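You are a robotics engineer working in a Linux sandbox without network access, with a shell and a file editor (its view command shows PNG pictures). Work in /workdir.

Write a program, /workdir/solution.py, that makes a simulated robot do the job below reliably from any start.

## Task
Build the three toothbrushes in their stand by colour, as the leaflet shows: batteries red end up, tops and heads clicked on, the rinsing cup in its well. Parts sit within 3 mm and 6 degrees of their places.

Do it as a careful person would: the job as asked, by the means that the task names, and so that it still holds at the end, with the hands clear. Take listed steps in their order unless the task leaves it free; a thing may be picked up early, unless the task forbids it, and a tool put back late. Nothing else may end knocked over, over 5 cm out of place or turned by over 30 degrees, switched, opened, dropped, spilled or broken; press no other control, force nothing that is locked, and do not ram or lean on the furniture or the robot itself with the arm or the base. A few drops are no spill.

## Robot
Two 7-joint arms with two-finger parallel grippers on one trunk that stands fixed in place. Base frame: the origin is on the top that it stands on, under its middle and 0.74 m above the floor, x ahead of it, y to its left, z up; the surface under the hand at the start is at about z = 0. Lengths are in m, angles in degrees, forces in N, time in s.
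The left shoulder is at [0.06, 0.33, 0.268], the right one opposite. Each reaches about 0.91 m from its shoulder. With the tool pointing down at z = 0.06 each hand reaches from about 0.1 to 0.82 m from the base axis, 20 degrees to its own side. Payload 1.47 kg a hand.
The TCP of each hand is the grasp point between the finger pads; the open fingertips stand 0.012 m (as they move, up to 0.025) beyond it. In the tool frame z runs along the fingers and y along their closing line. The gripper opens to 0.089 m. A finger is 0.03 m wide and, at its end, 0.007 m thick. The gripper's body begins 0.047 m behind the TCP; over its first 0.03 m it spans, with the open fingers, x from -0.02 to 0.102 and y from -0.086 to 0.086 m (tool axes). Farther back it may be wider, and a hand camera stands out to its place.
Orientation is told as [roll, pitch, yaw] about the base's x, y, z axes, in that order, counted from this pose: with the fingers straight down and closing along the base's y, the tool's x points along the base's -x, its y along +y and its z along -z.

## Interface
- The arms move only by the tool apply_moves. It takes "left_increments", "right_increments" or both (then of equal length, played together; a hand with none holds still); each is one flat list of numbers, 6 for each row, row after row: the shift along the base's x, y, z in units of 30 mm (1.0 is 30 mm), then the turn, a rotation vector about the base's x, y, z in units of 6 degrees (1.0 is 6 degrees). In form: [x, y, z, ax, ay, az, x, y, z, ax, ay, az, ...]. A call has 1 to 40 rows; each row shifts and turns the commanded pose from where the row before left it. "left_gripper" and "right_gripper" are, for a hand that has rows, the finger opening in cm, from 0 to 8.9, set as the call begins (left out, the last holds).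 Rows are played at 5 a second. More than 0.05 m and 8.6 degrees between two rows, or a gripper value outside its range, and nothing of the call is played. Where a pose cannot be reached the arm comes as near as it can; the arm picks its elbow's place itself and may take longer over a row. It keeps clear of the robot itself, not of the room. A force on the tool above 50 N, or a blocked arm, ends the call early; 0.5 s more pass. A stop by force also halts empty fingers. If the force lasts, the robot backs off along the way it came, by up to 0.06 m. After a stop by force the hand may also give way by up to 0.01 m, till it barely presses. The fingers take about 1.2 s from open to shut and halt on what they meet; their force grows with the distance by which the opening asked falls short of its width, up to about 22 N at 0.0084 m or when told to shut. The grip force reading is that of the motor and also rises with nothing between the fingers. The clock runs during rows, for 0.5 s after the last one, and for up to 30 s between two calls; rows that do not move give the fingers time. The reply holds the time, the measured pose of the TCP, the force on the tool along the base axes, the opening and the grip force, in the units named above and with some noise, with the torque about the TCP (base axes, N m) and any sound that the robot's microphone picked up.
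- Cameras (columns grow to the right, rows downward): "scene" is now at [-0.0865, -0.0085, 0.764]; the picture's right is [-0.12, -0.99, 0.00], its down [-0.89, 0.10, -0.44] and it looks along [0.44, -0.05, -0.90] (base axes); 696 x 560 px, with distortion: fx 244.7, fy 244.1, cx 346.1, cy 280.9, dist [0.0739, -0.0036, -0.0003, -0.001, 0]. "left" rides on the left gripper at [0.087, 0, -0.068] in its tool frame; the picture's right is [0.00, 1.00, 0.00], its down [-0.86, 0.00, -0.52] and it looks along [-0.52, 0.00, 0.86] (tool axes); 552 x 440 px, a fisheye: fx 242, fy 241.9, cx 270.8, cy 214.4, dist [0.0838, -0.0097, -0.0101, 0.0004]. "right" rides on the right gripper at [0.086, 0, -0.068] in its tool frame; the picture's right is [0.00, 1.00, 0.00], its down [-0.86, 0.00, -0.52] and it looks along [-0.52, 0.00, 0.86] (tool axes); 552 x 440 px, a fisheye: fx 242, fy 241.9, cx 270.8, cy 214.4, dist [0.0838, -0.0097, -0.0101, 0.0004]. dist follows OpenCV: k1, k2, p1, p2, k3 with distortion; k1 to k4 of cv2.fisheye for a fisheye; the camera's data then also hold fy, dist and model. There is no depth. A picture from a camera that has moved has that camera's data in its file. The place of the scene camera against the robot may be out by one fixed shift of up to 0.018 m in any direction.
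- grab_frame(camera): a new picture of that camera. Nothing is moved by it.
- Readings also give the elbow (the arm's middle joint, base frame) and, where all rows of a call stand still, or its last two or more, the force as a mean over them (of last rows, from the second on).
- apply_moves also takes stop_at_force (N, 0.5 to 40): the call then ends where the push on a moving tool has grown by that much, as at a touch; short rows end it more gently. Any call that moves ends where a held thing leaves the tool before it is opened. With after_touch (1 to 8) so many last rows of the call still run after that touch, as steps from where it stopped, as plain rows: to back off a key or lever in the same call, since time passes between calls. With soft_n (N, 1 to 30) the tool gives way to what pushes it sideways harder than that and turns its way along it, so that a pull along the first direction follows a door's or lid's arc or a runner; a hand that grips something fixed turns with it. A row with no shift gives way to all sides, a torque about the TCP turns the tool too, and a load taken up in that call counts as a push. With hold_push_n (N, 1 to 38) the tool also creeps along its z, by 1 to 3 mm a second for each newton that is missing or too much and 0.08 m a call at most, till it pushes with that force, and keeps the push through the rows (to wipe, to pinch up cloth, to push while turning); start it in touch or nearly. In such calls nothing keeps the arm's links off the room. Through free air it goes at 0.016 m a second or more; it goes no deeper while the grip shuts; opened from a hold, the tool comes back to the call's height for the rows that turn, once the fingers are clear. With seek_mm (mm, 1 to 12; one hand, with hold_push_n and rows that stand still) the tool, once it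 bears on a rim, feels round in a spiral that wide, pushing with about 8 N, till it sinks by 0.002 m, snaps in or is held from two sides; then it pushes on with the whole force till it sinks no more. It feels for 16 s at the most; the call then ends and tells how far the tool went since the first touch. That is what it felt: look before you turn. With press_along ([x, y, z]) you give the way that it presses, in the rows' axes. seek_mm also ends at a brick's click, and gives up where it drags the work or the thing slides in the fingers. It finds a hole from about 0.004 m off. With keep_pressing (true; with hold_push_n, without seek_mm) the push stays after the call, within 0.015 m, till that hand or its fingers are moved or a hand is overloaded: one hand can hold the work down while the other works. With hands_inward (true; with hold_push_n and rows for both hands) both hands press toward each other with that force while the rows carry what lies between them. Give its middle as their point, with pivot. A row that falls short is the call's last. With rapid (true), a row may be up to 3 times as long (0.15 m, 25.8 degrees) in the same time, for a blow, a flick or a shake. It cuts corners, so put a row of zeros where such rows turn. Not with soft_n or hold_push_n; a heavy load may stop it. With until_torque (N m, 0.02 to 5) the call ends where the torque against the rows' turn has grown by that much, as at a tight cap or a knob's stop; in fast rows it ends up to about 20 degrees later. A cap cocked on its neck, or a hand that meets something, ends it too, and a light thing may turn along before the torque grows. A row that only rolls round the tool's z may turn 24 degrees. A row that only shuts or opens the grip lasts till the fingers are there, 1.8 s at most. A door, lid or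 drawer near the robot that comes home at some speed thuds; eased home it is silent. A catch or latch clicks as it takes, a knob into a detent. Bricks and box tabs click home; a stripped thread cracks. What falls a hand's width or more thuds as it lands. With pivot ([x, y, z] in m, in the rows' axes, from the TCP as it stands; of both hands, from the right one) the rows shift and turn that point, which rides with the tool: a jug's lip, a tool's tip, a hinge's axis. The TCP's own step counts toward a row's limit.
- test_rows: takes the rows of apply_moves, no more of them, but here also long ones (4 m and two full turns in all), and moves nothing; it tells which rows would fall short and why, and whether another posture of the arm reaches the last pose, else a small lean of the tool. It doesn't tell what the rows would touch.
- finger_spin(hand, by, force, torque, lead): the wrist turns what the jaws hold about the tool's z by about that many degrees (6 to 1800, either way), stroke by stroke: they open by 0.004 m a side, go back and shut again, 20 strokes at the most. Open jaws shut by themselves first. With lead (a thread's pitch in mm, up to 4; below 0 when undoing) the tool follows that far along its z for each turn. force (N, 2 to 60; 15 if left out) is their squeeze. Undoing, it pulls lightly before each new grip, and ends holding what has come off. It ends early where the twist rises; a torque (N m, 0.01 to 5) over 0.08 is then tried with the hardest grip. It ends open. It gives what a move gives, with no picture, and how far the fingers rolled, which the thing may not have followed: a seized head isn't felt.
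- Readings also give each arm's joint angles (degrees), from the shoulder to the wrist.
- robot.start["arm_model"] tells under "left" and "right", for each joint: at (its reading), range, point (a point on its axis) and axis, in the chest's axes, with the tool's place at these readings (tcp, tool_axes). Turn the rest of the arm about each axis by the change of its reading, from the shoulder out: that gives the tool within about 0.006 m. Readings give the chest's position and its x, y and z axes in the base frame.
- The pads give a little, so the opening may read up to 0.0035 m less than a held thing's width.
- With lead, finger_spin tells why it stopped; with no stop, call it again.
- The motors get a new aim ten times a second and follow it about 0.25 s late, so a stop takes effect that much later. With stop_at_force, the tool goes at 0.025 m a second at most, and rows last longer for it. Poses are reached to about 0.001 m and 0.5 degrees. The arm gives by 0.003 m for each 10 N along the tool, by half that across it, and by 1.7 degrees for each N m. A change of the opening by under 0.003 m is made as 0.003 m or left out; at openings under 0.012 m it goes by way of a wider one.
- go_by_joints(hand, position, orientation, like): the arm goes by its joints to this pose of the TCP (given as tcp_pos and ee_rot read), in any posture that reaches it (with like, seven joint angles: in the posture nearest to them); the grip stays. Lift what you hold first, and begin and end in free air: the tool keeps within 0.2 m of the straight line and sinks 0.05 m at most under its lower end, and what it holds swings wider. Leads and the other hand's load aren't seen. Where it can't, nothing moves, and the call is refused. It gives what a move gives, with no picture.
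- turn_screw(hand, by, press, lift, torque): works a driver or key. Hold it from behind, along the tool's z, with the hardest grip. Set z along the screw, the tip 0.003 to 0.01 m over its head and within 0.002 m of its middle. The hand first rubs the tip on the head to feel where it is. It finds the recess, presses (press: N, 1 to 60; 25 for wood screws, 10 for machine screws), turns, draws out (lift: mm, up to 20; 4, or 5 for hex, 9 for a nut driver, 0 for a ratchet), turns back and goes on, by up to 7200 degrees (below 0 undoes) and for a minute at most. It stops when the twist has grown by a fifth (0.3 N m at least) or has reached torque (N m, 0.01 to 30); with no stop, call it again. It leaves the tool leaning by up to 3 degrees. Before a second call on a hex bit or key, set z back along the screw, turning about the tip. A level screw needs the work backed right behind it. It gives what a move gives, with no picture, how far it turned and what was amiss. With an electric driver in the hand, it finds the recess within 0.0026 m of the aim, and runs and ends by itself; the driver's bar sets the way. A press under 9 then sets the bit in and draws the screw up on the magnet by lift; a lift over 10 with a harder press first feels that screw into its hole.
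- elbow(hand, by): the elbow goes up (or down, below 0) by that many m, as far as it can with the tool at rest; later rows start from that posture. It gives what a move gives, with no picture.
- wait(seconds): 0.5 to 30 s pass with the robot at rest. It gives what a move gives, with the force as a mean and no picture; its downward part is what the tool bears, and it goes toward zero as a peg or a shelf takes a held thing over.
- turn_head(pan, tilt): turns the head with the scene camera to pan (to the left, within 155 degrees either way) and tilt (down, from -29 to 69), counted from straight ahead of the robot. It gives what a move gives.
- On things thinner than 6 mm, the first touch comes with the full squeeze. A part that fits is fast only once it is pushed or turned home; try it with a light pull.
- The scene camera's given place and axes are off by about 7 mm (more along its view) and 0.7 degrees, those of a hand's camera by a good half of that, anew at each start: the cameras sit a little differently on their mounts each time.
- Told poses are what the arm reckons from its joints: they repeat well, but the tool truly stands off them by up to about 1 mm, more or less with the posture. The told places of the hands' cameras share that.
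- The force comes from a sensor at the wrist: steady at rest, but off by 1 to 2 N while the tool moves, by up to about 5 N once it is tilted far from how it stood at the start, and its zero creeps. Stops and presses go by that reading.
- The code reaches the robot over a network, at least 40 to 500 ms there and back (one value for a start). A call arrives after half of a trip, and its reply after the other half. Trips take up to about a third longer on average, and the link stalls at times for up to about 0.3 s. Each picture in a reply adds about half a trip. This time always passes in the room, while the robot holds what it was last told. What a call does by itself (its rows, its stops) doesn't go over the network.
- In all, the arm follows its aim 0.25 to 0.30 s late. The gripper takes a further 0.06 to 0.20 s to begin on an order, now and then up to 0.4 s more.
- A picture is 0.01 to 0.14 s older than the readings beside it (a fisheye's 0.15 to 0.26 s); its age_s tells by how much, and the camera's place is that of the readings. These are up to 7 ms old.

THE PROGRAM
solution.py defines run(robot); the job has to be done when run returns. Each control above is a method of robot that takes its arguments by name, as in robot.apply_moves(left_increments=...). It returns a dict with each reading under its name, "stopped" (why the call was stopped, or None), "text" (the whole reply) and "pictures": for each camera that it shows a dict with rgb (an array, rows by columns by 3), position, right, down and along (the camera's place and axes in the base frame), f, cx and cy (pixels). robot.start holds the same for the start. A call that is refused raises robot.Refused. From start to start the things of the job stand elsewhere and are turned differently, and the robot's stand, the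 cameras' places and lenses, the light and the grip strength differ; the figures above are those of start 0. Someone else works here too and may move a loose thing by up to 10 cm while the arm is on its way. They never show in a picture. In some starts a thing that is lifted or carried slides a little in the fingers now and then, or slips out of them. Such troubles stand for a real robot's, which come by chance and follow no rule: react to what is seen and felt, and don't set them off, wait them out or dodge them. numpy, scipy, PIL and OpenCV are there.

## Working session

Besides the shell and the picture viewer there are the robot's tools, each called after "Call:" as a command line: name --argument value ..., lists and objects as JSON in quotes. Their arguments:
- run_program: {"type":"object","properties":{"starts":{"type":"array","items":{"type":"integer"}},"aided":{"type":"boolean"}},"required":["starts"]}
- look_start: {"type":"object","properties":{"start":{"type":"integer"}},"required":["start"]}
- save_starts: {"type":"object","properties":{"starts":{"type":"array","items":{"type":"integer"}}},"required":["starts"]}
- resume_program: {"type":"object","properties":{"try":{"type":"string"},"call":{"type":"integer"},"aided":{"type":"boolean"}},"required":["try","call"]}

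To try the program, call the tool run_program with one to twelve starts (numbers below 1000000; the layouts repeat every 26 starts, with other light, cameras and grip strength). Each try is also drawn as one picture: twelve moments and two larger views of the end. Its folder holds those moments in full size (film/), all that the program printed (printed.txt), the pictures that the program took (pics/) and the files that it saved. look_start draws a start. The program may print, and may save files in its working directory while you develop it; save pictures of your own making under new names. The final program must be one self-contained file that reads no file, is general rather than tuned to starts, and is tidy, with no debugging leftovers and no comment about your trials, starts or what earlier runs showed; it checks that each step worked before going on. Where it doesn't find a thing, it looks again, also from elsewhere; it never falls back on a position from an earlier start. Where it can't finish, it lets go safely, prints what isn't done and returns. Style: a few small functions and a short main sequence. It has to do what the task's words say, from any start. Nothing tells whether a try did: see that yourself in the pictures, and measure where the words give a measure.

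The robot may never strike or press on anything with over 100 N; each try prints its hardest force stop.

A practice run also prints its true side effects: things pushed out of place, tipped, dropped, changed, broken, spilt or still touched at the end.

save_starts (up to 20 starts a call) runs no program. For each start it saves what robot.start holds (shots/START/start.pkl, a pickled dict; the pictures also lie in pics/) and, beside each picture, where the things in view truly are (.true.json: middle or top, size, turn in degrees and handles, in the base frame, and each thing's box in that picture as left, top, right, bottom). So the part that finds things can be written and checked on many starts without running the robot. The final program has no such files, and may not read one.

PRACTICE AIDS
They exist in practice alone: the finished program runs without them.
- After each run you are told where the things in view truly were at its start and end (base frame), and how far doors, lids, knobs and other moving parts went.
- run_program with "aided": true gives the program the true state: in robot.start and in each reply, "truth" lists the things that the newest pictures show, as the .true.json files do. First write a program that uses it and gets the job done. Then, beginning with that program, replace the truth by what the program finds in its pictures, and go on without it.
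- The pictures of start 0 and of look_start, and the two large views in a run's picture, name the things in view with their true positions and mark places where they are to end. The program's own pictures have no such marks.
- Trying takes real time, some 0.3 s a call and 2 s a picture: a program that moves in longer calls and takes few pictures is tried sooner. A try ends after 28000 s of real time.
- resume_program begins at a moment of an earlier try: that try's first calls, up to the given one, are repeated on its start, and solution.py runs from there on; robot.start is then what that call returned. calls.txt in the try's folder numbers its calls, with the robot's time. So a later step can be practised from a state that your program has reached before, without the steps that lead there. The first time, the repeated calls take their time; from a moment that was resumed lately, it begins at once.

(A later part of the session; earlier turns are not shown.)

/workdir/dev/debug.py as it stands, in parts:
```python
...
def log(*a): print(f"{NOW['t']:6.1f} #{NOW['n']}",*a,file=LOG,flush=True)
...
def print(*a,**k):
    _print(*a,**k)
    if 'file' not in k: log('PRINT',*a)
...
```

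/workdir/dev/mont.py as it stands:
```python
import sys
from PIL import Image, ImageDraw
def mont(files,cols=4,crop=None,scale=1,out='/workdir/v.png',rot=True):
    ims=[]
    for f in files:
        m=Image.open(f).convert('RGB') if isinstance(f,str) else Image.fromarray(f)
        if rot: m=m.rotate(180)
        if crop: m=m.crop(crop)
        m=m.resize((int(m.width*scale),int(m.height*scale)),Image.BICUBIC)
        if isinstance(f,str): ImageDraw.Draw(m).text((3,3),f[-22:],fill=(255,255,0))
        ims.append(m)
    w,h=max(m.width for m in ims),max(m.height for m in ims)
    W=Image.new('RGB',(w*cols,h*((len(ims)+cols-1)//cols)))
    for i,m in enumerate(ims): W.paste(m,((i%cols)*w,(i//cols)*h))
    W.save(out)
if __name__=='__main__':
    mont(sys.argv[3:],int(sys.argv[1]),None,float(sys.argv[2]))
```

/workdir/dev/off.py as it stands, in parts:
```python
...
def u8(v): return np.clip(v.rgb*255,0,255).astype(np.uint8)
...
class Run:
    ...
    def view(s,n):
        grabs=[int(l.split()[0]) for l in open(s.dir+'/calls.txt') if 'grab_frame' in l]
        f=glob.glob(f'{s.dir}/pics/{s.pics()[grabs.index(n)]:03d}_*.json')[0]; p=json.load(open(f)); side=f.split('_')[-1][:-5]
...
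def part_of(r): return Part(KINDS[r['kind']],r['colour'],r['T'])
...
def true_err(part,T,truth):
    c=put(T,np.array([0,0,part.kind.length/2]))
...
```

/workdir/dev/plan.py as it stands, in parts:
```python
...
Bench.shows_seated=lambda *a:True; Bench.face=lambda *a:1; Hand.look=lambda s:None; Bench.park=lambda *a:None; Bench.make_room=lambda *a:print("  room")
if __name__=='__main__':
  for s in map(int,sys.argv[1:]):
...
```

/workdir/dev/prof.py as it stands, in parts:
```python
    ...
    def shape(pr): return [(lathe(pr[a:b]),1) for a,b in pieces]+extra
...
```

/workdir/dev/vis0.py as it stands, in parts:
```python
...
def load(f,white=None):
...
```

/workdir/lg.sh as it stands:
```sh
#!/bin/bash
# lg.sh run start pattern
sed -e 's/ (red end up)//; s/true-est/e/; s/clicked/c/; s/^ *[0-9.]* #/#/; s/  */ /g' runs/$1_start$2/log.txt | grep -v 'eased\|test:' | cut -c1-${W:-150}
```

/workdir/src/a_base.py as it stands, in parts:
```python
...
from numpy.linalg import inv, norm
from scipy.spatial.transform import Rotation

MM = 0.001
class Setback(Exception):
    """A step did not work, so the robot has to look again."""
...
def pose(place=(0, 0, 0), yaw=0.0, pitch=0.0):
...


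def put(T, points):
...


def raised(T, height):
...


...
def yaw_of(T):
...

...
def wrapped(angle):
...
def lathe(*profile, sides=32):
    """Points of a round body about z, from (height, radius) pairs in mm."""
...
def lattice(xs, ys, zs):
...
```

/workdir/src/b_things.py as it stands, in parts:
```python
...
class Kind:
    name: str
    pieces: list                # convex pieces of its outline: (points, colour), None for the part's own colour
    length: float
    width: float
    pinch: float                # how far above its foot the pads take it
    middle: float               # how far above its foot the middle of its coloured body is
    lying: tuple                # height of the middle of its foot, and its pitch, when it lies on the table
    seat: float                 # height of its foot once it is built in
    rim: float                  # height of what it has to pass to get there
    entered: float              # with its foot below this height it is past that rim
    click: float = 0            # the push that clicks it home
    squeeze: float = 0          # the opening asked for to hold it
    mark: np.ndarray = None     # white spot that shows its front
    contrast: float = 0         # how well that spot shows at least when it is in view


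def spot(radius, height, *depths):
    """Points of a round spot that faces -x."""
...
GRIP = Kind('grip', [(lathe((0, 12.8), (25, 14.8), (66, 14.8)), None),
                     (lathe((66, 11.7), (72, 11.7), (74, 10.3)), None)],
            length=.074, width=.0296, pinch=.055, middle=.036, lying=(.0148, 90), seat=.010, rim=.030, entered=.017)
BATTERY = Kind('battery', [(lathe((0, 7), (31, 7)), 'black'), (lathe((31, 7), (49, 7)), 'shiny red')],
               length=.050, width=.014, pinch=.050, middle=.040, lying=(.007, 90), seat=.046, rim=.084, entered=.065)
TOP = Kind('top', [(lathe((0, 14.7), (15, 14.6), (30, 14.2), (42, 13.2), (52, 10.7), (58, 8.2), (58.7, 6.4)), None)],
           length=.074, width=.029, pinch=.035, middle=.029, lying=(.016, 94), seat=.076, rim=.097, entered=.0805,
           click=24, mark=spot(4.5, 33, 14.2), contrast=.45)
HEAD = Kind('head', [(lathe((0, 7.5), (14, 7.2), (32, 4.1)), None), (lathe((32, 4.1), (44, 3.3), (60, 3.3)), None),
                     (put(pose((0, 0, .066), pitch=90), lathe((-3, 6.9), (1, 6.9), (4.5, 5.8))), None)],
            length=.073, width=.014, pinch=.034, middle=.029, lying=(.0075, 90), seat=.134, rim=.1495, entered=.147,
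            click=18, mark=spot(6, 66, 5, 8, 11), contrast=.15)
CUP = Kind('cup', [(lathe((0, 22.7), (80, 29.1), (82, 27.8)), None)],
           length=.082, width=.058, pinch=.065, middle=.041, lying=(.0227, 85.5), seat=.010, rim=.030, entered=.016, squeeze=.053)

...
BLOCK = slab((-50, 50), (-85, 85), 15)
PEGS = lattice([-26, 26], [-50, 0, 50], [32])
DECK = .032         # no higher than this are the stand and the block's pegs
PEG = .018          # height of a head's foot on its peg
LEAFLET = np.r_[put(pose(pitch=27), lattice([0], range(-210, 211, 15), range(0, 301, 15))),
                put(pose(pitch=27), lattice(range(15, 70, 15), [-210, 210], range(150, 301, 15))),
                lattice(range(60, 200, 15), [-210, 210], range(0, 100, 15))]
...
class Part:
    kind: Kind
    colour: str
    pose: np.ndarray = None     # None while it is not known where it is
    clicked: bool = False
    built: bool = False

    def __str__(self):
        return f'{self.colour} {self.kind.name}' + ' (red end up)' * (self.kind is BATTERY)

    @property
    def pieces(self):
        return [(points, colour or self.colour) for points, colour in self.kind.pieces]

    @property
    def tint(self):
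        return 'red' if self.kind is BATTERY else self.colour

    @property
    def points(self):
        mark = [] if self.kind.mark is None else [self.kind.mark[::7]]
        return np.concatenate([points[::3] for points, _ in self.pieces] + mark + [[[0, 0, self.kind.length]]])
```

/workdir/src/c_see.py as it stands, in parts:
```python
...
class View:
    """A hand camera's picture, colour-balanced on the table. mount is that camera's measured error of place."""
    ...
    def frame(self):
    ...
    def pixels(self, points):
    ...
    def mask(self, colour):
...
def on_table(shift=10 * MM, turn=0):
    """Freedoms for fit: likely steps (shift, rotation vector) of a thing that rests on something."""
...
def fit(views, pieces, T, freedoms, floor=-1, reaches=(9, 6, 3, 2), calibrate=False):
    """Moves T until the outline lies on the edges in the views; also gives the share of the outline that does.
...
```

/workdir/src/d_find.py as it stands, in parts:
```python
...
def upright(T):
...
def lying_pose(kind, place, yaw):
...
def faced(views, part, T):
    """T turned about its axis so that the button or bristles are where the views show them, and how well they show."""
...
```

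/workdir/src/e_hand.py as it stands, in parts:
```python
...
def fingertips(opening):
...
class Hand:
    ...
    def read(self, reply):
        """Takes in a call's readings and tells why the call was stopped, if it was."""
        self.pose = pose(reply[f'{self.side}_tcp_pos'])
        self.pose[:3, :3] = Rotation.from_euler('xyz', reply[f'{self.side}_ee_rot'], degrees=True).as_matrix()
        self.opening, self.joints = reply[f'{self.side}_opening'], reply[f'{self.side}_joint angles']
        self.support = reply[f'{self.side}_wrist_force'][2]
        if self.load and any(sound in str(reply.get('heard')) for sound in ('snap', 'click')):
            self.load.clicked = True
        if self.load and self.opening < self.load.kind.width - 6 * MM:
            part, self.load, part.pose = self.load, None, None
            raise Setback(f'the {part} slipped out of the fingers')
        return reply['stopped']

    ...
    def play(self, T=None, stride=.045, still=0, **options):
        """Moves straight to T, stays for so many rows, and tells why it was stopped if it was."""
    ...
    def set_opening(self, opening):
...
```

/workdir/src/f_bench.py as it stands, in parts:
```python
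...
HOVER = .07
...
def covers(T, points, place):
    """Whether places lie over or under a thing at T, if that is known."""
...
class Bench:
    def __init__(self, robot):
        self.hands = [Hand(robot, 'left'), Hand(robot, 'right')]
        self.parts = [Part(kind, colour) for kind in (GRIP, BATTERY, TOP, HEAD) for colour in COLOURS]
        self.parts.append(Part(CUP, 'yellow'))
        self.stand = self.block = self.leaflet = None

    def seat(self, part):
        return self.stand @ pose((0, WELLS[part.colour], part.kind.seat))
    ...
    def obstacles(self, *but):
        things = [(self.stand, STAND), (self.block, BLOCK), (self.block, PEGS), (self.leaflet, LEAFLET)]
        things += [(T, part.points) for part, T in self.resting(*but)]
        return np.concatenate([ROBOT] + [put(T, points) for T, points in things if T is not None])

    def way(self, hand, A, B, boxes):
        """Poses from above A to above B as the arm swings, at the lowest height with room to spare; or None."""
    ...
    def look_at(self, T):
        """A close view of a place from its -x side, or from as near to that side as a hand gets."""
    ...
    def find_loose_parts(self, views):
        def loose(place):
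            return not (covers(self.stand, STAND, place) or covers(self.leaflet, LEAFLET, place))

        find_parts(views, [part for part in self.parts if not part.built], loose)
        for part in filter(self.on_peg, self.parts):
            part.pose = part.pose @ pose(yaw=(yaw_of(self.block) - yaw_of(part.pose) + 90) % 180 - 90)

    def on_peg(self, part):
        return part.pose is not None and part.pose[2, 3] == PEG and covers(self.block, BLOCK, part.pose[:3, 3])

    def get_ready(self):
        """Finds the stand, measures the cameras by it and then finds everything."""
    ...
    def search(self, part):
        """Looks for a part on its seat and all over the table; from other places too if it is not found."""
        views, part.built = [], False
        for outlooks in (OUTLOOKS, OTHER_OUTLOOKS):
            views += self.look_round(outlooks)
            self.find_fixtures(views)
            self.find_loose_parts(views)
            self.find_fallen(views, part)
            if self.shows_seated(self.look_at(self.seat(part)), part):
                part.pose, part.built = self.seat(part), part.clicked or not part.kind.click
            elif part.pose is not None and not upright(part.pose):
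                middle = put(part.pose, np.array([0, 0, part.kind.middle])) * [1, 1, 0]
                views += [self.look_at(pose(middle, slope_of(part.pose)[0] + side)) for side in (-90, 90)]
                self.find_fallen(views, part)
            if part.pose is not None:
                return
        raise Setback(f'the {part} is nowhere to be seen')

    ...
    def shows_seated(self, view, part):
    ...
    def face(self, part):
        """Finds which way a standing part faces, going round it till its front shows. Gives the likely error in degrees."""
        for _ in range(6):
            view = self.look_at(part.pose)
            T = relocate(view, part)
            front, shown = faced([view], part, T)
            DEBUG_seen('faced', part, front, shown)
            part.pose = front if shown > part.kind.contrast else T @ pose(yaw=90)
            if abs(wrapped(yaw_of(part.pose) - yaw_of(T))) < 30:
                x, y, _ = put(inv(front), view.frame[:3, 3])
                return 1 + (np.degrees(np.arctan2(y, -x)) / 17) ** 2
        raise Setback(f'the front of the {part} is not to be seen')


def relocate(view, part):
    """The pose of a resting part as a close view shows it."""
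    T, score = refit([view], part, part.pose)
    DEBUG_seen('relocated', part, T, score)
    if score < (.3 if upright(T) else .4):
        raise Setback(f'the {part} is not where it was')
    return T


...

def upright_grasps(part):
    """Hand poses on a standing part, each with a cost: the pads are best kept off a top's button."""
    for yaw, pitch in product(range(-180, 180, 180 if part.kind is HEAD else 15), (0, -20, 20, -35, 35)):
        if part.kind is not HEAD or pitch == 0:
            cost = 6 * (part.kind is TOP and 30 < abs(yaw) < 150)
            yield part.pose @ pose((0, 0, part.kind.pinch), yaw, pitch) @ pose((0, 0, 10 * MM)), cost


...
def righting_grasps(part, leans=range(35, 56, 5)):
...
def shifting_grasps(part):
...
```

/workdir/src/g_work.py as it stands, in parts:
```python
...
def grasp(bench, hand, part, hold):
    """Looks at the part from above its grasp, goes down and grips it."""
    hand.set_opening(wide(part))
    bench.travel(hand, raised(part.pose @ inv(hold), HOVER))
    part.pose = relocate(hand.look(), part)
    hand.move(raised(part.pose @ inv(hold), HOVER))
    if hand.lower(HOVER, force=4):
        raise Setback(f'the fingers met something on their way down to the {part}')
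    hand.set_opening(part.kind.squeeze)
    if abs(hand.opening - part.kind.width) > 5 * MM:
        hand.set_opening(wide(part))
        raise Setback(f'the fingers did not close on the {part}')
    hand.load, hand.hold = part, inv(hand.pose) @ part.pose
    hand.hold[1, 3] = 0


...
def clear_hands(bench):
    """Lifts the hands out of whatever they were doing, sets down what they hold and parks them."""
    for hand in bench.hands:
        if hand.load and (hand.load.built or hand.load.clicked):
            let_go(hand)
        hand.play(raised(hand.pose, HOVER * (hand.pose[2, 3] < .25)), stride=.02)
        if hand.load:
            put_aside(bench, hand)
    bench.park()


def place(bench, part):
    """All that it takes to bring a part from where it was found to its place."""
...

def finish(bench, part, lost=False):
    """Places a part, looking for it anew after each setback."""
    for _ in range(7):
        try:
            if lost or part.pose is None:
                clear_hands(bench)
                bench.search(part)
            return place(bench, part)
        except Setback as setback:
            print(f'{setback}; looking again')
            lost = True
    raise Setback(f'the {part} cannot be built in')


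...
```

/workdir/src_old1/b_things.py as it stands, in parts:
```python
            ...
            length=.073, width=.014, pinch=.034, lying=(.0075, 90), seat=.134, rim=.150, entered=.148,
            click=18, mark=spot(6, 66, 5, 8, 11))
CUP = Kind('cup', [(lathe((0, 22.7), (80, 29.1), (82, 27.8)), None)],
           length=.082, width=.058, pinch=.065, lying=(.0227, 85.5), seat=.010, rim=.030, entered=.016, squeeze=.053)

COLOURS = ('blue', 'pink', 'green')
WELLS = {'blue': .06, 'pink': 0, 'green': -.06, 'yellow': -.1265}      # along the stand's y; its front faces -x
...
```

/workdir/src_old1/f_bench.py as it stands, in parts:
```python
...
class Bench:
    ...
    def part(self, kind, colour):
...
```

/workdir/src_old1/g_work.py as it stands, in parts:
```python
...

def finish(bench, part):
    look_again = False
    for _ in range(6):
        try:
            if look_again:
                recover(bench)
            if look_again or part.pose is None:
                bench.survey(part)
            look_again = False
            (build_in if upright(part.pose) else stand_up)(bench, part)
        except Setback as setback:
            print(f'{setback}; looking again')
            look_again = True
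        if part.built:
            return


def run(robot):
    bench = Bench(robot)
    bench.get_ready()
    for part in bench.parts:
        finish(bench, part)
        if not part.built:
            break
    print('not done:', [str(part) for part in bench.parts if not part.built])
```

View /workdir/v.png

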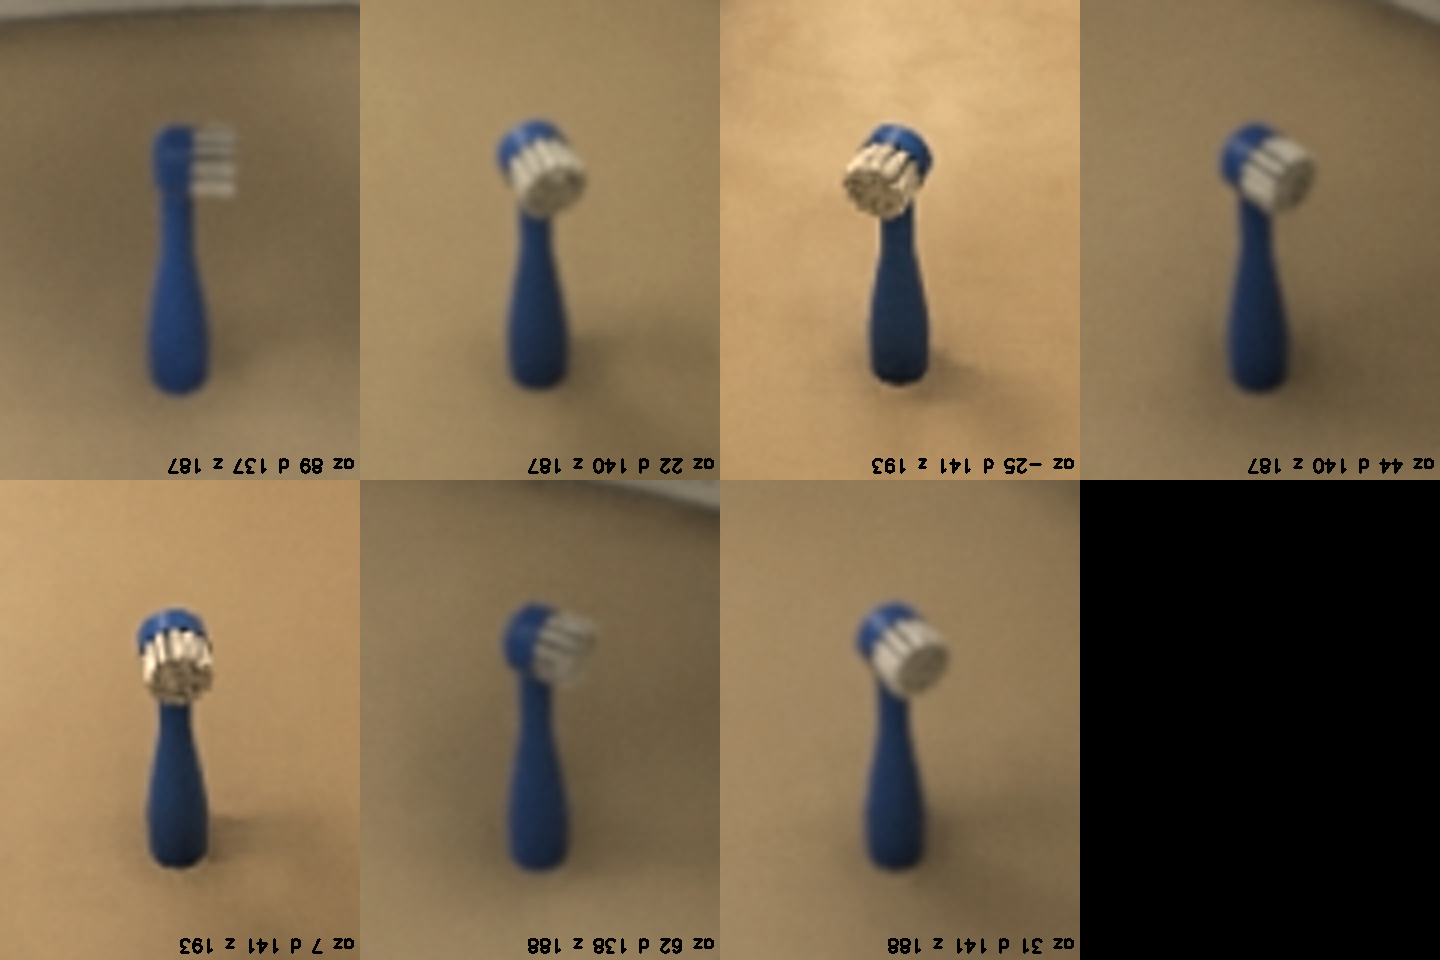

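```bash
cd /workdir && cat > dev/t22.py <<'E'
from off import *
out=[]
for d in sorted(glob.glob('/workdir/runs/02[456]_*')+glob.glob('/workdir/runs/030_*')):
    R=Run(os.path.basename(d))
    for r in R.rec:
        if r.get('kind')=='head' and r['tag'] in('faced','relocated','seated') and r['score']>.1 and upright(r['T']):
            e,dy,tilt=true_err(part_of(r),r['T'],r['truth'])
            if norm(e)>.008 or tilt>3: continue
            v=R.view(r['pic']); T=r['T']@pose(yaw=dy); x,y,z=put(inv(T),v.frame[:3,3])
            if r['tag']=='relocated' and any(o['run']==d and o['pic']==r['pic'] for o in out): continue
            out.append(dict(run=d,pic=r['pic'],tag=r['tag'],colour=r['colour'],T=T,picture=v.picture,mount=v.mount,az=np.degrees(np.arctan2(y,-x)),d=np.hypot(x,y),z=z))
pickle.dump(out,open('/workdir/dev/heads.pkl','wb'))
import collections
print(len(out),collections.Counter((o['tag'],int(round(o['az']/20)*20),int(o['z']*50)*2) for o in out))
E
cd dev && python3 t22.py
```

```text
Traceback (most recent call last):
  File "/workdir/dev/t22.py", line 9, in <module>
    v=R.view(r['pic']); T=r['T']@pose(yaw=dy); x,y,z=put(inv(T),v.frame[:3,3])
  File "/workdir/dev/off.py", line 41, in view
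    f=glob.glob(f'{s.dir}/pics/{s.pics()[grabs.index(n)]:03d}_*.json')[0]; p=json.load(open(f)); side=f.split('_')[-1][:-5]
                                         ~~~~~~~~~~~^^^
ValueError: 469 is not in list
```

```bash
cd /workdir/dev && for d in ../runs/02[456]_* ../runs/030_*; do echo $d $(grep -c grab_frame $d/calls.txt) $(ls $d/pics/*.json | wc -l) $(wc -l < $d/calls.txt) $(tail -1 $d/log.txt); done | head -30; tail -3 ../runs/026_start26/calls.txt; df -h /workdir | tail -1
```

```text
../runs/024_start13 104 107 803 1359.9 #803 cpu 94
../runs/024_start19 72 75 639 985.0 #639 cpu 63
../runs/024_start23 45 48 411 695.8 #419 cpu 56
../runs/024_start4 85 88 722 1131.6 #722 cpu 75
../runs/024_start5 71 74 622 1027.8 #622 cpu 60
../runs/024_start8 90 93 725 1365.6 #725 cpu 101
../runs/025_start10 72 75 636 958.7 #636 cpu 52
../runs/025_start11 72 75 629 1169.8 #629 cpu 50
../runs/025_start12 92 95 728 1119.3 #728 cpu 72
../runs/025_start14 72 75 627 1034.7 #627 cpu 51
../runs/025_start15 118 121 887 1634.5 #887 cpu 104
../runs/025_start23 69 72 636 1025.3 #637 cpu 53
../runs/025_start7 72 75 589 968.1 #589 cpu 43
../runs/026_start26 89 92 683 1031.2 #683 cpu 84
../runs/026_start27 83 86 700 1287.7 #700 cpu 71
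../runs/026_start28 71 74 620 1003.5 #620 cpu 62
../runs/026_start29 72 75 616 935.9 #616 cpu 60
../runs/026_start32 86 89 737 1283.5 #737 cpu 74
../runs/026_start35 81 84 680 1051.1 #680 cpu 76
../runs/026_start42 71 74 623 1143.8 #623 cpu 63
../runs/030_start43 111 114 879 1381.8 #879 cpu 131
../runs/030_start44 161 164 1145 1876.9 #1145 cpu 181
../runs/030_start46 134 137 899 1717.6 #899 cpu 179
../runs/030_start47 150 153 1109 1992.3 #1109 cpu 173
../runs/030_start48 128 131 948 1644.7 #948 cpu 147
../runs/030_start50 108 111 862 1453.3 #862 cpu 124
../runs/030_start51 106 109 858 1487.2 #858 cpu 122
681 1026.9 s apply_moves
682 1029.5 s go_by_joints
683 1031.2 s go_by_joints
/dev/vda        252G  3.3G   78G   4% /
```

```bash
cd /workdir/dev && sed -i "s/    R=Run(os.path.basename(d))/    if 'start23' in d: continue\n    R=Run(os.path.basename(d))/" t22.py && python3 t22.py
```

```text
238 Counter({('seated', 0, 18): 72, ('seated', -180, 16): 23, ('relocated', -180, 16): 23, ('relocated', 180, 18): 19, ('seated', 180, 18): 19, ('relocated', -180, 18): 19, ('seated', -180, 18): 13, ('relocated', 0, 18): 10, ('relocated', 180, 16): 8, ('seated', 180, 16): 8, ('seated', 0, 16): 6, ('relocated', 40, 18): 2, ('faced', 40, 18): 2, ('relocated', 0, 16): 1, ('relocated', -80, 18): 1, ('faced', -80, 18): 1, ('relocated', -20, 16): 1, ('faced', -20, 16): 1, ('relocated', 80, 18): 1, ('faced', 80, 18): 1, ('relocated', 20, 18): 1, ('faced', 20, 18): 1, ('relocated', -20, 18): 1, ('faced', -20, 18): 1, ('faced', 0, 18): 1, ('relocated', 60, 18): 1, ('faced', 60, 18): 1})
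```

```bash
cd /workdir/dev && cat > t23.py <<'E'
from off import *
D=pickle.load(open('/workdir/dev/heads.pkl','rb'))
def bristles(r=6.0,a=3,b=11,z=.066): return put(pose((0,0,z),pitch=90),lathe((-b,r),(-a,r),sides=16))
def misfit(view,part,T,B,patch,corner,ring,S=4):
    layers=[(put(T,p),(1,0,1)) for p,_ in part.pieces[1:]]+[(put(T,B),(0,1,1))]
    layers[-2:]=sorted(layers[-2:],key=lambda l:-(view.frame[:3,3]-T[:3,3])@T[:3,0]*(1 if l[1][1] else -1))
    canvas=np.zeros((patch.shape[0]*S,patch.shape[1]*S,3),np.float32)
    for P,c in layers:
        uv=((view.pixels(P)-corner+.5)*S-.5)*16
        cv2.fillConvexPoly(canvas,cv2.convexHull(np.round(uv).astype(np.int32)),c,shift=4)
    A=cv2.GaussianBlur(cv2.resize(canvas,patch.shape[1::-1],interpolation=cv2.INTER_AREA),(0,0),.8); A[...,2]=1
    A=A[ring]; b=patch[ring]
    return np.sum((A@np.linalg.lstsq(A,b,rcond=None)[0]-b)**2)/np.sum((b-b.mean(0))**2)
def feats(view,mode):
    rgb=view.rgb
    if mode=='rgb': return rgb
    if mode=='chrom': return rgb/(rgb.sum(2,keepdims=True)+.05)
    if mode=='mix': return np.dstack([rgb/(rgb.sum(2,keepdims=True)+.05),.1*np.log(rgb.sum(2)+.05)])
    if mode=='sat': return np.dstack([np.clip(view.saturation,.15,.5)*3,view.mask(view.colour)])
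def estimate(o,mode,B,turns=np.arange(-30,31,2.),R=15):
    v=View(o['picture'],o['mount'].copy()); part=Part(HEAD,o['colour'],o['T']); v.colour=o['colour']
    T=fit([v],part.pieces[:2],o['T'],on_table(3*MM),-1,(4,3,2))[0] if REFIT else o['T']
    c=put(T,np.array([0,0,.066])); px=v.pixels(c[None])[0]; rad=R*MM*v.picture['f']/norm(c-v.frame[:3,3]); n=int(rad)+1
    corner=px.astype(int)-n; patch=feats(v,mode)[corner[1]:corner[1]+2*n+1,corner[0]:corner[0]+2*n+1]
    yy,xx=np.mgrid[:2*n+1,:2*n+1]; ring=np.hypot(xx+corner[0]-px[0],yy+corner[1]-px[1])<rad
    m=np.array([misfit(v,part,T@pose(yaw=t),B,patch,corner,ring) for t in turns])
    return turns[m.argmin()],m.min()
if __name__=='__main__':
  F=[o for o in D if abs(o['az'])<100]; print(len(F))
  for REFIT in (0,1):
   for mode in('rgb','chrom','mix','sat'):
    t=time.time(); E=np.array([estimate(o,mode,bristles()) for o in F]); e=E[:,0]
    print(REFIT,mode,'rms',np.sqrt((e**2).mean()).round(1),'mean',e.mean().round(1),'pct',np.percentile(abs(e),[50,90,100]),'res',E[:,1].mean().round(3),[ (round(o['az']),int(x)) for o,x in zip(F,e) if o['tag']=='faced'],round(time.time()-t))
E
python3 t23.py
```

```text
106
0 rgb rms 10.0 mean -1.3 pct [ 4. 17. 30.] res 0.491 [(-88, -4), (-17, 2), (89, 0), (22, 0), (-25, -4), (44, -6), (7, -2), (62, 6), (31, -2)] 4
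0 chrom rms 2.9 mean -0.5 pct [2. 4. 8.] res 0.234 [(-88, -4), (-17, 0), (89, 0), (22, -4), (-25, 6), (44, -8), (7, 4), (62, 2), (31, -6)] 4
0 mix rms 2.9 mean -0.6 pct [2. 4. 8.] res 0.283 [(-88, -4), (-17, 0), (89, 0), (22, -4), (-25, 2), (44, -8), (7, 4), (62, 2), (31, -6)] 4
0 sat rms 3.0 mean -0.3 pct [ 2.  4. 10.] res 0.388 [(-88, 0), (-17, 2), (89, 0), (22, -10), (-25, 6), (44, -8), (7, -2), (62, -2), (31, -10)] 3
1 rgb rms 10.8 mean 1.2 pct [ 2. 29. 30.] res 0.535 [(-88, -4), (-17, 4), (89, 2), (22, 0), (-25, -4), (44, -2), (7, -2), (62, 8), (31, -2)] 6
1 chrom rms 2.8 mean 0.0 pct [ 2.  4. 12.] res 0.329 [(-88, -4), (-17, 0), (89, 2), (22, -2), (-25, 6), (44, 6), (7, -2), (62, 8), (31, -2)] 6
1 mix rms 3.2 mean -0.2 pct [ 2.  4. 22.] res 0.374 [(-88, -4), (-17, 0), (89, 2), (22, -2), (-25, 2), (44, 0), (7, -2), (62, 8), (31, -2)] 6
1 sat rms 2.3 mean -0.2 pct [2. 4. 6.] res 0.468 [(-88, -2), (-17, 2), (89, 0), (22, -6), (-25, 6), (44, -4), (7, -2), (62, 2), (31, -6)] 6
```

```bash
cd /workdir/dev && cat > t24.py <<'E'
from t23 import *
from scipy.optimize import minimize
def setup(o,mode,R=15):
    v=View(o['picture'],o['mount'].copy()); part=Part(HEAD,o['colour'],o['T']); v.colour=o['colour']; T=o['T']
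    c=put(T,np.array([0,0,.066])); px=v.pixels(c[None])[0]; rad=R*MM*v.picture['f']/norm(c-v.frame[:3,3]); n=int(rad)+1
    corner=px.astype(int)-n; patch=feats(v,mode)[corner[1]:corner[1]+2*n+1,corner[0]:corner[0]+2*n+1]
    yy,xx=np.mgrid[:2*n+1,:2*n+1]; ring=np.hypot(xx+corner[0]-px[0],yy+corner[1]-px[1])<rad
    return v,part,T,patch,corner,ring
def joint(o,mode,B,R=15,start=5):
    v,part,T,patch,corner,ring=setup(o,mode,R)
    f=lambda p: misfit(v,part,T@pose(yaw=p[0]),B,patch,corner+p[1:],ring,S=8)
    r=minimize(f,[start,0,0],method='Nelder-Mead',options=dict(initial_simplex=np.r_[[[start,0,0]],np.diag([-8,1,1])+[start,0,0]],xatol=.1,fatol=1))
    return r.x[0],r.fun,*r.x[1:],r.nfev
if __name__=='__main__':
  F=[o for o in D if abs(o['az'])<100]
  for mode in('chrom','mix','sat'):
   for R in (15,19):
    t=time.time(); E=np.array([joint(o,mode,bristles(),R) for o in F]); e=E[:,0]
    print(mode,R,'rms',np.sqrt((e**2).mean()).round(1),'mean',e.mean().round(1),'pct',np.percentile(abs(e),[50,90,100]),'res',E[:,1:].mean(0),[ (round(o['az']),round(x)) for o,x in zip(F,e) if o['tag']=='faced'],round(time.time()-t))
  G=[o for o in F if o['tag']=='faced']+F[::8]
  for kw in [{},dict(r=5.5),dict(r=6.5),dict(b=10),dict(b=12),dict(b=13),dict(a=2),dict(a=4),dict(z=.0655),dict(z=.0665)]:
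    E=np.array([joint(o,'mix',bristles(**kw)) for o in G]); print(kw,E[:,1].mean().round(4),np.sqrt((E[:,0]**2).mean()).round(1),E[:9,0].round())
E
python3 t24.py
```

```text
chrom 15 rms 2.7 mean -0.5 pct [ 1.13  3.71 11.04] res [ 0.19 -0.02 -0.59 55.93] [(-88, -2), (-17, 1), (89, 1), (22, -3), (-25, 6), (44, -11), (7, 1), (62, 0), (31, -7)] 8
chrom 19 rms 2.2 mean -0.4 pct [1.17 3.85 6.67] res [ 0.21 -0.03 -0.46 57.7 ] [(-88, -2), (-17, 0), (89, 1), (22, -3), (-25, 5), (44, -7), (7, 1), (62, 0), (31, -7)] 12
mix 15 rms 2.4 mean -0.6 pct [1.24 3.38 9.49] res [ 0.24 -0.02 -0.58 56.17] [(-88, -2), (-17, 1), (89, 1), (22, -3), (-25, 5), (44, -9), (7, 0), (62, 0), (31, -7)] 10
mix 19 rms 2.3 mean -0.5 pct [1.14 3.03 8.36] res [ 0.27 -0.02 -0.46 55.11] [(-88, -2), (-17, 1), (89, 1), (22, -3), (-25, 5), (44, -8), (7, 0), (62, 0), (31, -6)] 8
sat 15 rms 2.9 mean -0.5 pct [ 1.22  4.4  10.81] res [ 0.34 -0.05 -0.65 56.99] [(-88, -2), (-17, 2), (89, 1), (22, -8), (-25, 6), (44, -11), (7, -2), (62, 1), (31, -9)] 9
sat 19 rms 2.8 mean -0.5 pct [ 1.31  3.61 10.43] res [ 0.35 -0.04 -0.58 56.76] [(-88, -2), (-17, 2), (89, 0), (22, -7), (-25, 7), (44, -10), (7, -1), (62, 2), (31, -9)] 12
{} 0.2043 3.0 [-2.  1.  1. -3.  5. -9.  0. -0. -7.]
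{'r': 5.5} 0.2307 4.1 [ -2.   4.   1.  -6.   7. -11.  -1.   0.  -9.]
{'r': 6.5} 0.1926 2.6 [-2. -2.  1. -0.  1. -8.  3.  2. -4.]
{'b': 10} 0.2043 3.2 [-2.  3.  1. -4.  5. -9. -0.  0. -7.]
{'b': 12} 0.2172 3.2 [ -2.   0.   1.  -2.   3. -12.   3.  -0.  -6.]
{'b': 13} 0.2401 3.4 [ -2.  -2.   1.   0.   2. -10.   7.  -1.  -4.]
{'a': 2} 0.1995 3.6 [-2. -0.  2. -3.  3. -8.  3.  8. -6.]
{'a': 4} 0.2228 4.1 [ -4.   3.   3.  -4.   6. -10.  -0.  -7.  -7.]
{'z': 0.0655} 0.2158 2.6 [-2. -0.  1. -2.  3. -8.  2.  3. -4.]
{'z': 0.0665} 0.1972 3.5 [ -2.   3.   1.  -3.   5. -12.   1.  -0.  -7.]
```

```bash
cd /workdir/dev && cat > t25.py <<'E'
from t24 import *
F=[o for o in D if abs(o['az'])<100]; G=[o for o in F if o['tag']=='faced']*2+F[::10]+[o for o in D if abs(o['az'])>100][::25]
SU=[setup(o,'mix',19) for o in G]; SH=[np.zeros(2) for o in G]
def geom(g):
    r,a,b,z,R1,x1,R2,x2,rn=g
    HEAD.pieces[1]=(lathe((32,4.1),(44,rn),(60,rn)),None)
    HEAD.pieces[2]=(put(pose((0,0,z*MM),pitch=90),lathe((-a,R1),(x1,R1),(x2,R2))),None)
    return bristles(r,a,b,z*MM)
def total(g):
    B=geom(g); return np.mean([misfit(v,part,T,B,patch,corner+s,ring,S=8) for (v,part,T,patch,corner,ring),s in zip(SU,SH)])
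g=np.array([6.3,3,11,66,6.9,1,5.8,4.5,3.3])
for it in range(4):
    B=geom(g)
    for i,(v,part,T,patch,corner,ring) in enumerate(SU):
        SH[i]=minimize(lambda s:misfit(v,part,T,B,patch,corner+s,ring,S=8),SH[i],method='Nelder-Mead',options=dict(initial_simplex=np.r_[[SH[i]],np.eye(2)*.6+SH[i]],xatol=.05,fatol=1)).x
    r=minimize(total,g,method='Nelder-Mead',options=dict(initial_simplex=np.r_[[g],np.eye(len(g))*.6+g],xatol=.05,fatol=1,maxfev=250)); g=r.x; print(g,r.fun,flush=True)
B=geom(g)
for mode in ('chrom','mix'):
    E=np.array([joint(o,mode,B,19) for o in F]); e=E[:,0]
    print(mode,'rms',np.sqrt((e**2).mean()).round(1),'mean',e.mean().round(1),'pct',np.percentile(abs(e),[50,90,100]),'res',E[:,1:].mean(0),[ (round(o['az']),round(x)) for o,x in zip(F,e) if o['tag']=='faced'])
E
python3 t25.py
```

```text
[ 6.57  2.83 10.35 66.23  6.33  2.5   5.4   3.7   2.19] 0.13504420220851898
[ 6.54  2.92 10.23 66.3   6.27  2.54  5.33  3.58  2.13] 0.13079145550727844
[ 6.55  2.95 10.23 66.36  6.24  2.55  5.28  3.51  2.11] 0.13047781586647034
[ 6.56  2.96 10.25 66.39  6.24  2.53  5.23  3.51  2.12] 0.13028325140476227
chrom rms 1.6 mean -0.3 pct [1.12 2.43 4.08] res [ 0.16 -0.04 -0.23 54.51] [(-88, 1), (-17, -1), (89, -2), (22, -1), (-25, 2), (44, -3), (7, 1), (62, 0), (31, -2)]
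mix rms 1.5 mean -0.3 pct [1.02 2.65 3.66] res [ 0.22 -0.02 -0.22 53.79] [(-88, 1), (-17, -1), (89, -3), (22, 0), (-25, 1), (44, -2), (7, 1), (62, 1), (31, -2)]
```

```bash
cd /workdir/dev && cat > t26.py <<'E'
from off import *
R=Run('030_start46'); grabs=[int(l.split()[0]) for l in open(R.dir+'/calls.txt') if 'grab_frame' in l]
ims=[]
for n in [g for g in grabs if 597<g<=612 or g==721]:
    v=R.view(n); c=v.pixels(np.array([[.40,-.17,.02]]))[0].astype(int)
    ims.append(cv2.resize(u8(v)[max(c[1]-110,0):c[1]+110,max(c[0]-120,0):c[0]+120],None,fx=2,fy=2,interpolation=cv2.INTER_CUBIC))
mont(ims,3)
E
python3 t26.py
```

```text
(no output)
```

View /workdir/v.png

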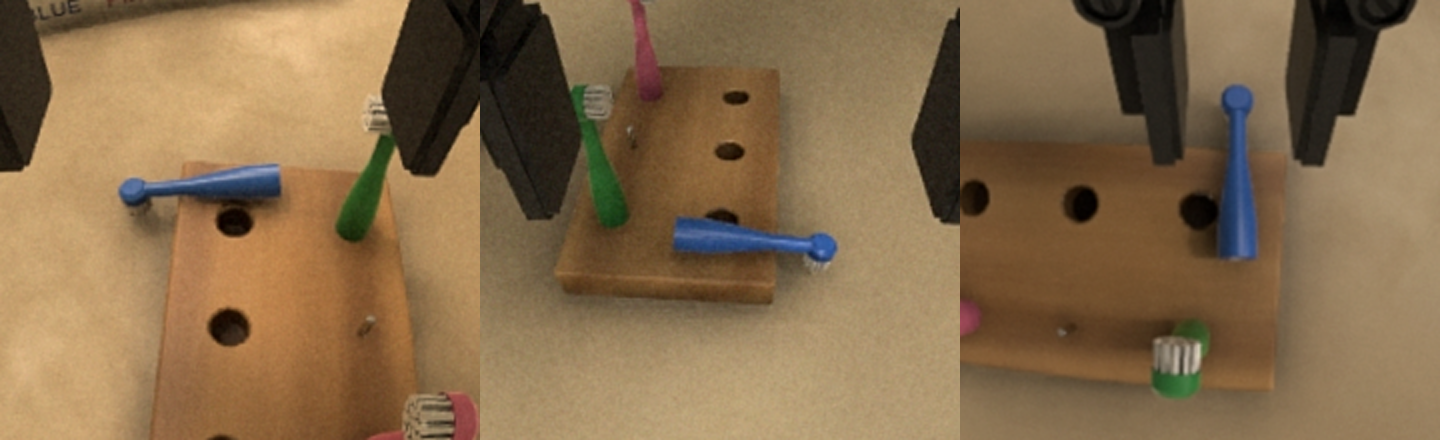

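```bash
cd /workdir && cp -r src src_old3 && cat > dev/sub.py <<'E'
def sub(f,a,b):
    f='/workdir/src/'+f
    s=open(f).read(); assert s.count(a)==1,(f,a,s.count(a)); open(f,'w').write(s.replace(a,b))
E
cd dev && python3 - <<'E'
from sub import sub
sub('b_things.py','''    squeeze: float = 0          # the opening asked for to hold it
''','''    squeeze: float = 1          # by how much at most the fingers are told to close beyond its width
''')
sub('b_things.py','entered=.016, squeeze=.053)','entered=.016, squeeze=.0055)')
sub('b_things.py','''PEGS = lattice([-26, 26], [-50, 0, 50], [32])
''','')
sub('b_things.py','''click=18, mark=spot(6, 66, 5, 8, 11), contrast=.15)
''','''click=18, mark=spot(6, 66, 5, 8, 11))
CROWN = [(lathe((32, 4.1), (44, 2.1), (60, 2.1)), (1, 0)),     # a head's neck, disc and bristles as the cameras show them
         (put(pose((0, 0, .0664), pitch=90), lathe((-3, 6.2), (2.5, 6.2), (3.5, 5.2))), (1, 0)),
         (put(pose((0, 0, .0664), pitch=90), lathe((-10.2, 6.5), (-3, 6.5))), (0, 1))]
''')
sub('b_things.py','''click=24, mark=spot(4.5, 33, 14.2), contrast=.45)''','''click=24, mark=spot(4.5, 33, 14.2))''')
sub('b_things.py','''    contrast: float = 0         # how well that spot shows at least when it is in view
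''','')
sub('b_things.py','''    clicked: bool = False
''','''    handled: bool = False
    lost: bool = False          # its pose is in doubt after a setback
    clicked: bool = False
''')
sub('a_base.py','''from scipy.spatial''','''from scipy.optimize import minimize
from scipy.spatial''')
open('/workdir/src/d_find.py','a').write('''

def crown_faced(view, T):
    """A standing head's pose turned so that a drawing of its crown is most like the view, and how like it that is."""
    middle = put(T, CROWN[1][0].mean(0)[None])
    half = int(17 * MM * view.picture['f'] / norm(middle - view.frame[:3, 3]))
    corner, size = view.pixels(middle)[0].round() - half, (2 * half + 1,) * 2
    rgb = cv2.getRectSubPix(view.rgb, size, tuple(corner + half)).reshape(-1, 3)
    tones = rgb / (rgb.sum(1, keepdims=True) + .05)

    def unlike(guess):
        canvas = np.zeros((*np.multiply(size, 8), 2), np.float32)
        pieces = [(put(T @ pose(yaw=guess[0]), points), paint) for points, paint in CROWN]
        for points, paint in sorted(pieces, key=lambda piece: -norm(piece[0].mean(0) - view.frame[:3, 3])):
            pixels = (view.pixels(points) - corner - guess[1:]) * 8 + 3.5
            cv2.fillConvexPoly(canvas, cv2.convexHull(np.int32(pixels * 16)), paint, shift=4)
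        drawing = cv2.GaussianBlur(cv2.resize(canvas, size, interpolation=cv2.INTER_AREA), (0, 0), .8).reshape(-1, 2)
        drawing = np.c_[drawing, np.ones(len(drawing))]
        return np.var(drawing @ np.linalg.lstsq(drawing, tones, rcond=None)[0] - tones, axis=0).sum() / tones.var(0).sum()

    start = min(np.outer(range(0, 360, 15), [1, 0, 0]), key=unlike)
    simplex = start + np.r_[np.zeros((1, 3)), np.diag([8, 1, 1])]
    best = minimize(unlike, start, method='Nelder-Mead', options={'initial_simplex': simplex, 'xatol': .1, 'fatol': 1})
    return T @ pose(yaw=best.x[0]), 1 - best.fun
''')
sub('e_hand.py','''        if self.load and self.opening < self.load.kind.width - 6 * MM:''','''        if self.load and (self.opening < self.load.kind.width / 3 or 'left the tool' in str(reply['stopped'])):''')
sub('f_bench.py','''        self.stand = self.block = self.leaflet = None
''','''        self.stand = self.block = self.leaflet = None
        self.pegs = {}
''')
sub('f_bench.py','''(self.block, BLOCK), (self.block, PEGS), (self.leaflet, LEAFLET)]
''','''(self.block, BLOCK), (self.leaflet, LEAFLET)]
        things += [(T, np.array([[0, 0, DECK - PEG]])) for T in self.pegs.values()]
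''')
sub('f_bench.py','''            part.pose = part.pose @ pose(yaw=(yaw_of(self.block) - yaw_of(part.pose) + 90) % 180 - 90)

    def on_peg(self, part):
        return part.pose is not None and part.pose[2, 3] == PEG and covers(self.block, BLOCK, part.pose[:3, 3])
''','''            part.pose = self.pegs[part] = part.pose @ pose(yaw=(yaw_of(self.block) - yaw_of(part.pose) + 90) % 180 - 90)

    def on_peg(self, part):
        """Whether a head is still as it was put on the block, square to it."""
        T = None if part.handled else part.pose
        return T is not None and T[2, 3] == PEG and covers(self.block, BLOCK, T[:3, 3])
''')
sub('f_bench.py','''            front, shown = faced([view], part, T)
''','''            front, shown = crown_faced(view, T) if part.kind is HEAD else faced([view], part, T)
''')
sub('f_bench.py','shown > part.kind.contrast','shown > .45')
sub('f_bench.py','''        views, part.built = [], False
''','''        views, part.built, part.lost = [], False, False
''')
sub('f_bench.py','''def upright_grasps(part):''','''def width_between_pads(part, hold):
    x, y, z = put(hold, np.concatenate([points for points, _ in part.pieces])).T
    return np.ptp(y[(abs(x) < 15 * MM) & (z > -fingertips(part.kind.width))])


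def upright_grasps(part):''')
sub('g_work.py','''    hand.set_opening(part.kind.squeeze)
    if abs(hand.opening - part.kind.width) > 5 * MM:''','''    width, part.handled = width_between_pads(part, hold), True
    hand.set_opening(max(width - part.kind.squeeze, 0))
    if abs(hand.opening - width) > 5 * MM:''')
sub('g_work.py','''        hand.play(raised(hand.pose, HOVER * (hand.pose[2, 3] < .25)), stride=.02)
''','''        if hand.pose[2, 3] < .25:
            hand.play(raised(hand.pose, HOVER), stride=.02)
''')
s=open('/workdir/src/g_work.py').read()
s=s[:s.index('def finish(')]+'''def finish(bench, part):
    """Tries to place a part, looking for it anew after each setback, and tells whether that worked."""
    for _ in range(3):
        try:
            clear_hands(bench)
            if part.lost or part.pose is None:
                bench.search(part)
            place(bench, part)
            return True
        except Setback as setback:
            print(f'{setback}; looking again')
            part.lost = True
    return False


def do_step(bench, parts):
    """Places the parts of one step of the leaflet. One that gives trouble waits till the others are out of its way."""
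    for _ in range(3):
        parts = [part for part in parts if not finish(bench, part)]
    if parts:
        raise Setback(f'the {parts[0]} cannot be built in')


def check_result(bench):
    """Looks once more at the heads and the cup, and puts right what is not in its place."""
    for part in bench.parts:
        if part.kind in (HEAD, CUP) and not bench.shows_seated(bench.look_at(bench.seat(part)), part):
            part.lost = True
            do_step(bench, [part])


def run(robot):
    bench = Bench(robot)
    try:
        bench.get_ready()
        for kind in (GRIP, BATTERY, TOP, HEAD, CUP):
            do_step(bench, [part for part in bench.parts if part.kind is kind])
        check_result(bench)
    except Setback as setback:
        print(f'giving up: {setback}')
        with suppress(Setback):
            clear_hands(bench)
    missing = ', '.join(str(part) for part in bench.parts if part.lost or not part.built)
    print(f'not done: {missing}' if missing else 'the toothbrushes are built and the cup is in its well')
'''
open('/workdir/src/g_work.py','w').write(s)
E
cat > t27.py <<'E'
from off import *
D=pickle.load(open('/workdir/dev/heads.pkl','rb')); E=[]
t=time.time()
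for o in D:
    v=View(o['picture'],o['mount'].copy()); T,s=crown_faced(v,o['T']@pose(yaw=37)); E.append((o['az'],wrapped(yaw_of(T)-yaw_of(o['T'])),s,o['tag']=='faced',o['tag']=='relocated'))
E=np.array(E); print(time.time()-t)
for name,m in (('front',abs(E[:,0])<100),('back',abs(E[:,0])>100)):
    e=E[m]; print(name,len(e),np.percentile(abs(e[:,1]),[50,90,97,100]),np.percentile(e[:,2],[0,5,50,100]))
print(E[E[:,3]>0][:,:3]); print(E[abs(E[:,1])>5])
for k in (GRIP,BATTERY,TOP,HEAD,CUP):
    p=Part(k,'blue',pose()); a=[width_between_pads(p,inv(G)@p.pose) for G,_ in upright_grasps(p)]
    p.pose=lying_pose(k,(0,0),0); b=[width_between_pads(p,inv(G)@p.pose) for G,_ in shifting_grasps(p)]; c=[width_between_pads(p,inv(G)@p.pose) for G,_ in righting_grasps(p)]
    print(k.name,[f'{min(x)*1e3:.1f}-{max(x)*1e3:.1f}' for x in(a,b,c)])
E
python3 t27.py; grep -h ' held ' ../runs/02[56]*/log.txt ../runs/030*/log.txt | awk '{printf "%s ", int($6)}' | tr ' ' '\n' | sort -n | uniq -c | tr '\n' ';'
```

```text
28.210587739944458
front 106 [0.92 2.8  3.63 4.21] [0.13 0.42 0.92 0.98]
back 132 [1.04 2.08 3.07 4.7 ] [0.49 0.77 0.93 0.98]
[[-87.8    0.5    0.97]
 [-16.65  -1.22   0.98]
 [ 88.94  -2.32   0.97]
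 [ 21.61  -0.59   0.95]
 [-24.8    1.72   0.95]
 [ 44.25  -3.84   0.95]
 [  7.17   0.86   0.96]
 [ 61.9    0.24   0.97]
 [ 31.19  -2.98   0.94]]
[]
grip ['29.5-29.6', '28.2-29.6', '29.6-29.6']
battery ['14.0-14.0', '13.7-14.0', '14.0-14.0']
top ['28.3-28.9', '26.7-29.4', '28.9-29.2']
head ['13.8-13.8', '6.7-15.0', '8.9-11.4']
cup ['58.1-58.2', '47.7-55.0', '53.9-55.5']
      7 0;      3 12;    135 13;     45 14;      9 28;     97 29;     21 30;      3 55;     10 56;      6 57;
```

```bash
cd /workdir && ./lg.sh 030 48 | grep -B4 -A8 'left the tool' | cut -c1-160; grep -h -B3 'left the tool' runs/01*/log.txt runs/02[0-3]*/log.txt | grep 'left the tool\|PLAN' | cut -c1-170
```

```text
#294 stand 0.97 (-0.1 0.1) -0.0
#294 seated green battery 1.00 0.93 (215.0 39.8 45.6) e (1.0 1.2 0.4) tilt 0
#298 PLAN blue top left cost 4.0 from (44.6 37.8 3.1) tw 4 p -40 to (43.1 37.5 3.3) tw -99 p 54
#303 relocated blue top 0.95 (412.7 370.7 16.0) e (2.3 -0.0 0.6) tilt 94
#307 txt: stopped in row 4 (left hand): the held thing left the tool; the commanded pose is now the measured one
#307 PRINT the blue top slipped out of the fingers; looking again
#338 fallen blue top 0.81 taken False (380.6 372.0 16.1) (10.9 94.9) e (2.2 -0.0 1.1) tilt 94
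#338 found blue top (380.5 372.1 16.0) (10.8 94.0) e (2.2 0.0 0.6) tilt 94
#345 stand 0.88 (-0.4 0.7) 0.1
#345 seated blue top 0.00 0.00 (320.8 95.1 76.0) e (98.2 283.9 -99.0) tilt 94 dyaw -121
#359 fallen blue top 0.87 taken False (380.7 371.9 16.9) (10.9 95.2) e (2.1 0.1 0.5) tilt 94
#359 found blue top (380.5 372.1 16.0) (10.8 94.0) e (2.2 0.0 0.6) tilt 94
#360 PLAN blue top left cost 4.0 from (41.4 37.8 3.1) tw 2 p -40 to (39.1 41.5 3.3) tw -108 p 54
--
#542 relocated green top 0.97 (398.6 360.4 0.0) e (2.4 -0.4 0.0) tilt 0 dyaw 7
#542 faced green top 0.89 (398.6 360.4 0.0) e (2.4 -0.4 0.0) tilt 0 dyaw -1
#543 PLAN green top left cost 1.4 from (39.9 36.0 4.5) tw 3 p -0 to (21.3 4.1 12.1) tw 29 p -0
#548 relocated green top 0.97 (398.8 360.2 0.0) e (2.2 -0.2 0.0) tilt 0 dyaw -1
#552 txt: stopped in row 4 (left hand): the held thing left the tool; the commanded pose is now the measured one
#552 PRINT the green top slipped out of the fingers; looking again
#582 fallen green top 0.94 taken False (398.7 359.8 -1.3) (0.0 0.0) e (1.3 0.2 1.3) tilt 0 dyaw 167
#582 found green top (398.5 359.6 0.0) (0.0 0.0) e (1.5 0.4 0.0) tilt 0 dyaw -6
#589 stand 0.90 (0.2 0.3) -0.0
#589 seated green top 0.00 0.00 (214.6 40.3 76.0) e (185.4 319.7 -76.0) tilt 0 dyaw 42
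#596 relocated green top 0.97 (397.6 359.9 0.0) e (2.4 0.1 0.0) tilt 0 dyaw -6
#596 faced green top 0.88 (397.6 359.9 0.0) e (2.4 0.1 0.0) tilt 0 dyaw -0
#597 PLAN green top left cost 1.4 from (39.8 36.0 4.5) tw 4 p -0 to (21.5 4.0 12.1) tw 29 p -0
 635.0 #342 PLAN pink top left cost 4.6 from (47.4 -3.6 3.2) tw 109 p -35 to (51.1 21.5 3.1) tw 109 p 59
 664.6 #352    txt: heard: thud | stopped in row 26 (left hand): the held thing left the tool; the commanded pose is now the measured one
1037.1 #570    txt: heard: thud | stopped in row 6 (left hand): the held thing left the tool; the commanded pose is now the measured one
 291.2 #168 PLAN blue battery (red end up) right cost 0.0 from (43.7 -24.8 6.0) tw 132 p -0 to (27.0 -2.5 10.6) tw 132 p -0
 310.8 #178    txt: heard: thud | stopped in row 5 (right hand): the held thing left the tool; the commanded pose is now the measured one
 602.5 #335 PLAN blue top left cost 4.0 from (32.0 33.0 2.9) tw 52 p 55 to (33.4 31.2 3.7) tw 163 p -39
 626.3 #345    txt: heard: thud | stopped in row 22 (left hand): the held thing left the tool; the commanded pose is now the measured onegrep: runs/02[0-3]*/log.txt: No such file or directory
```

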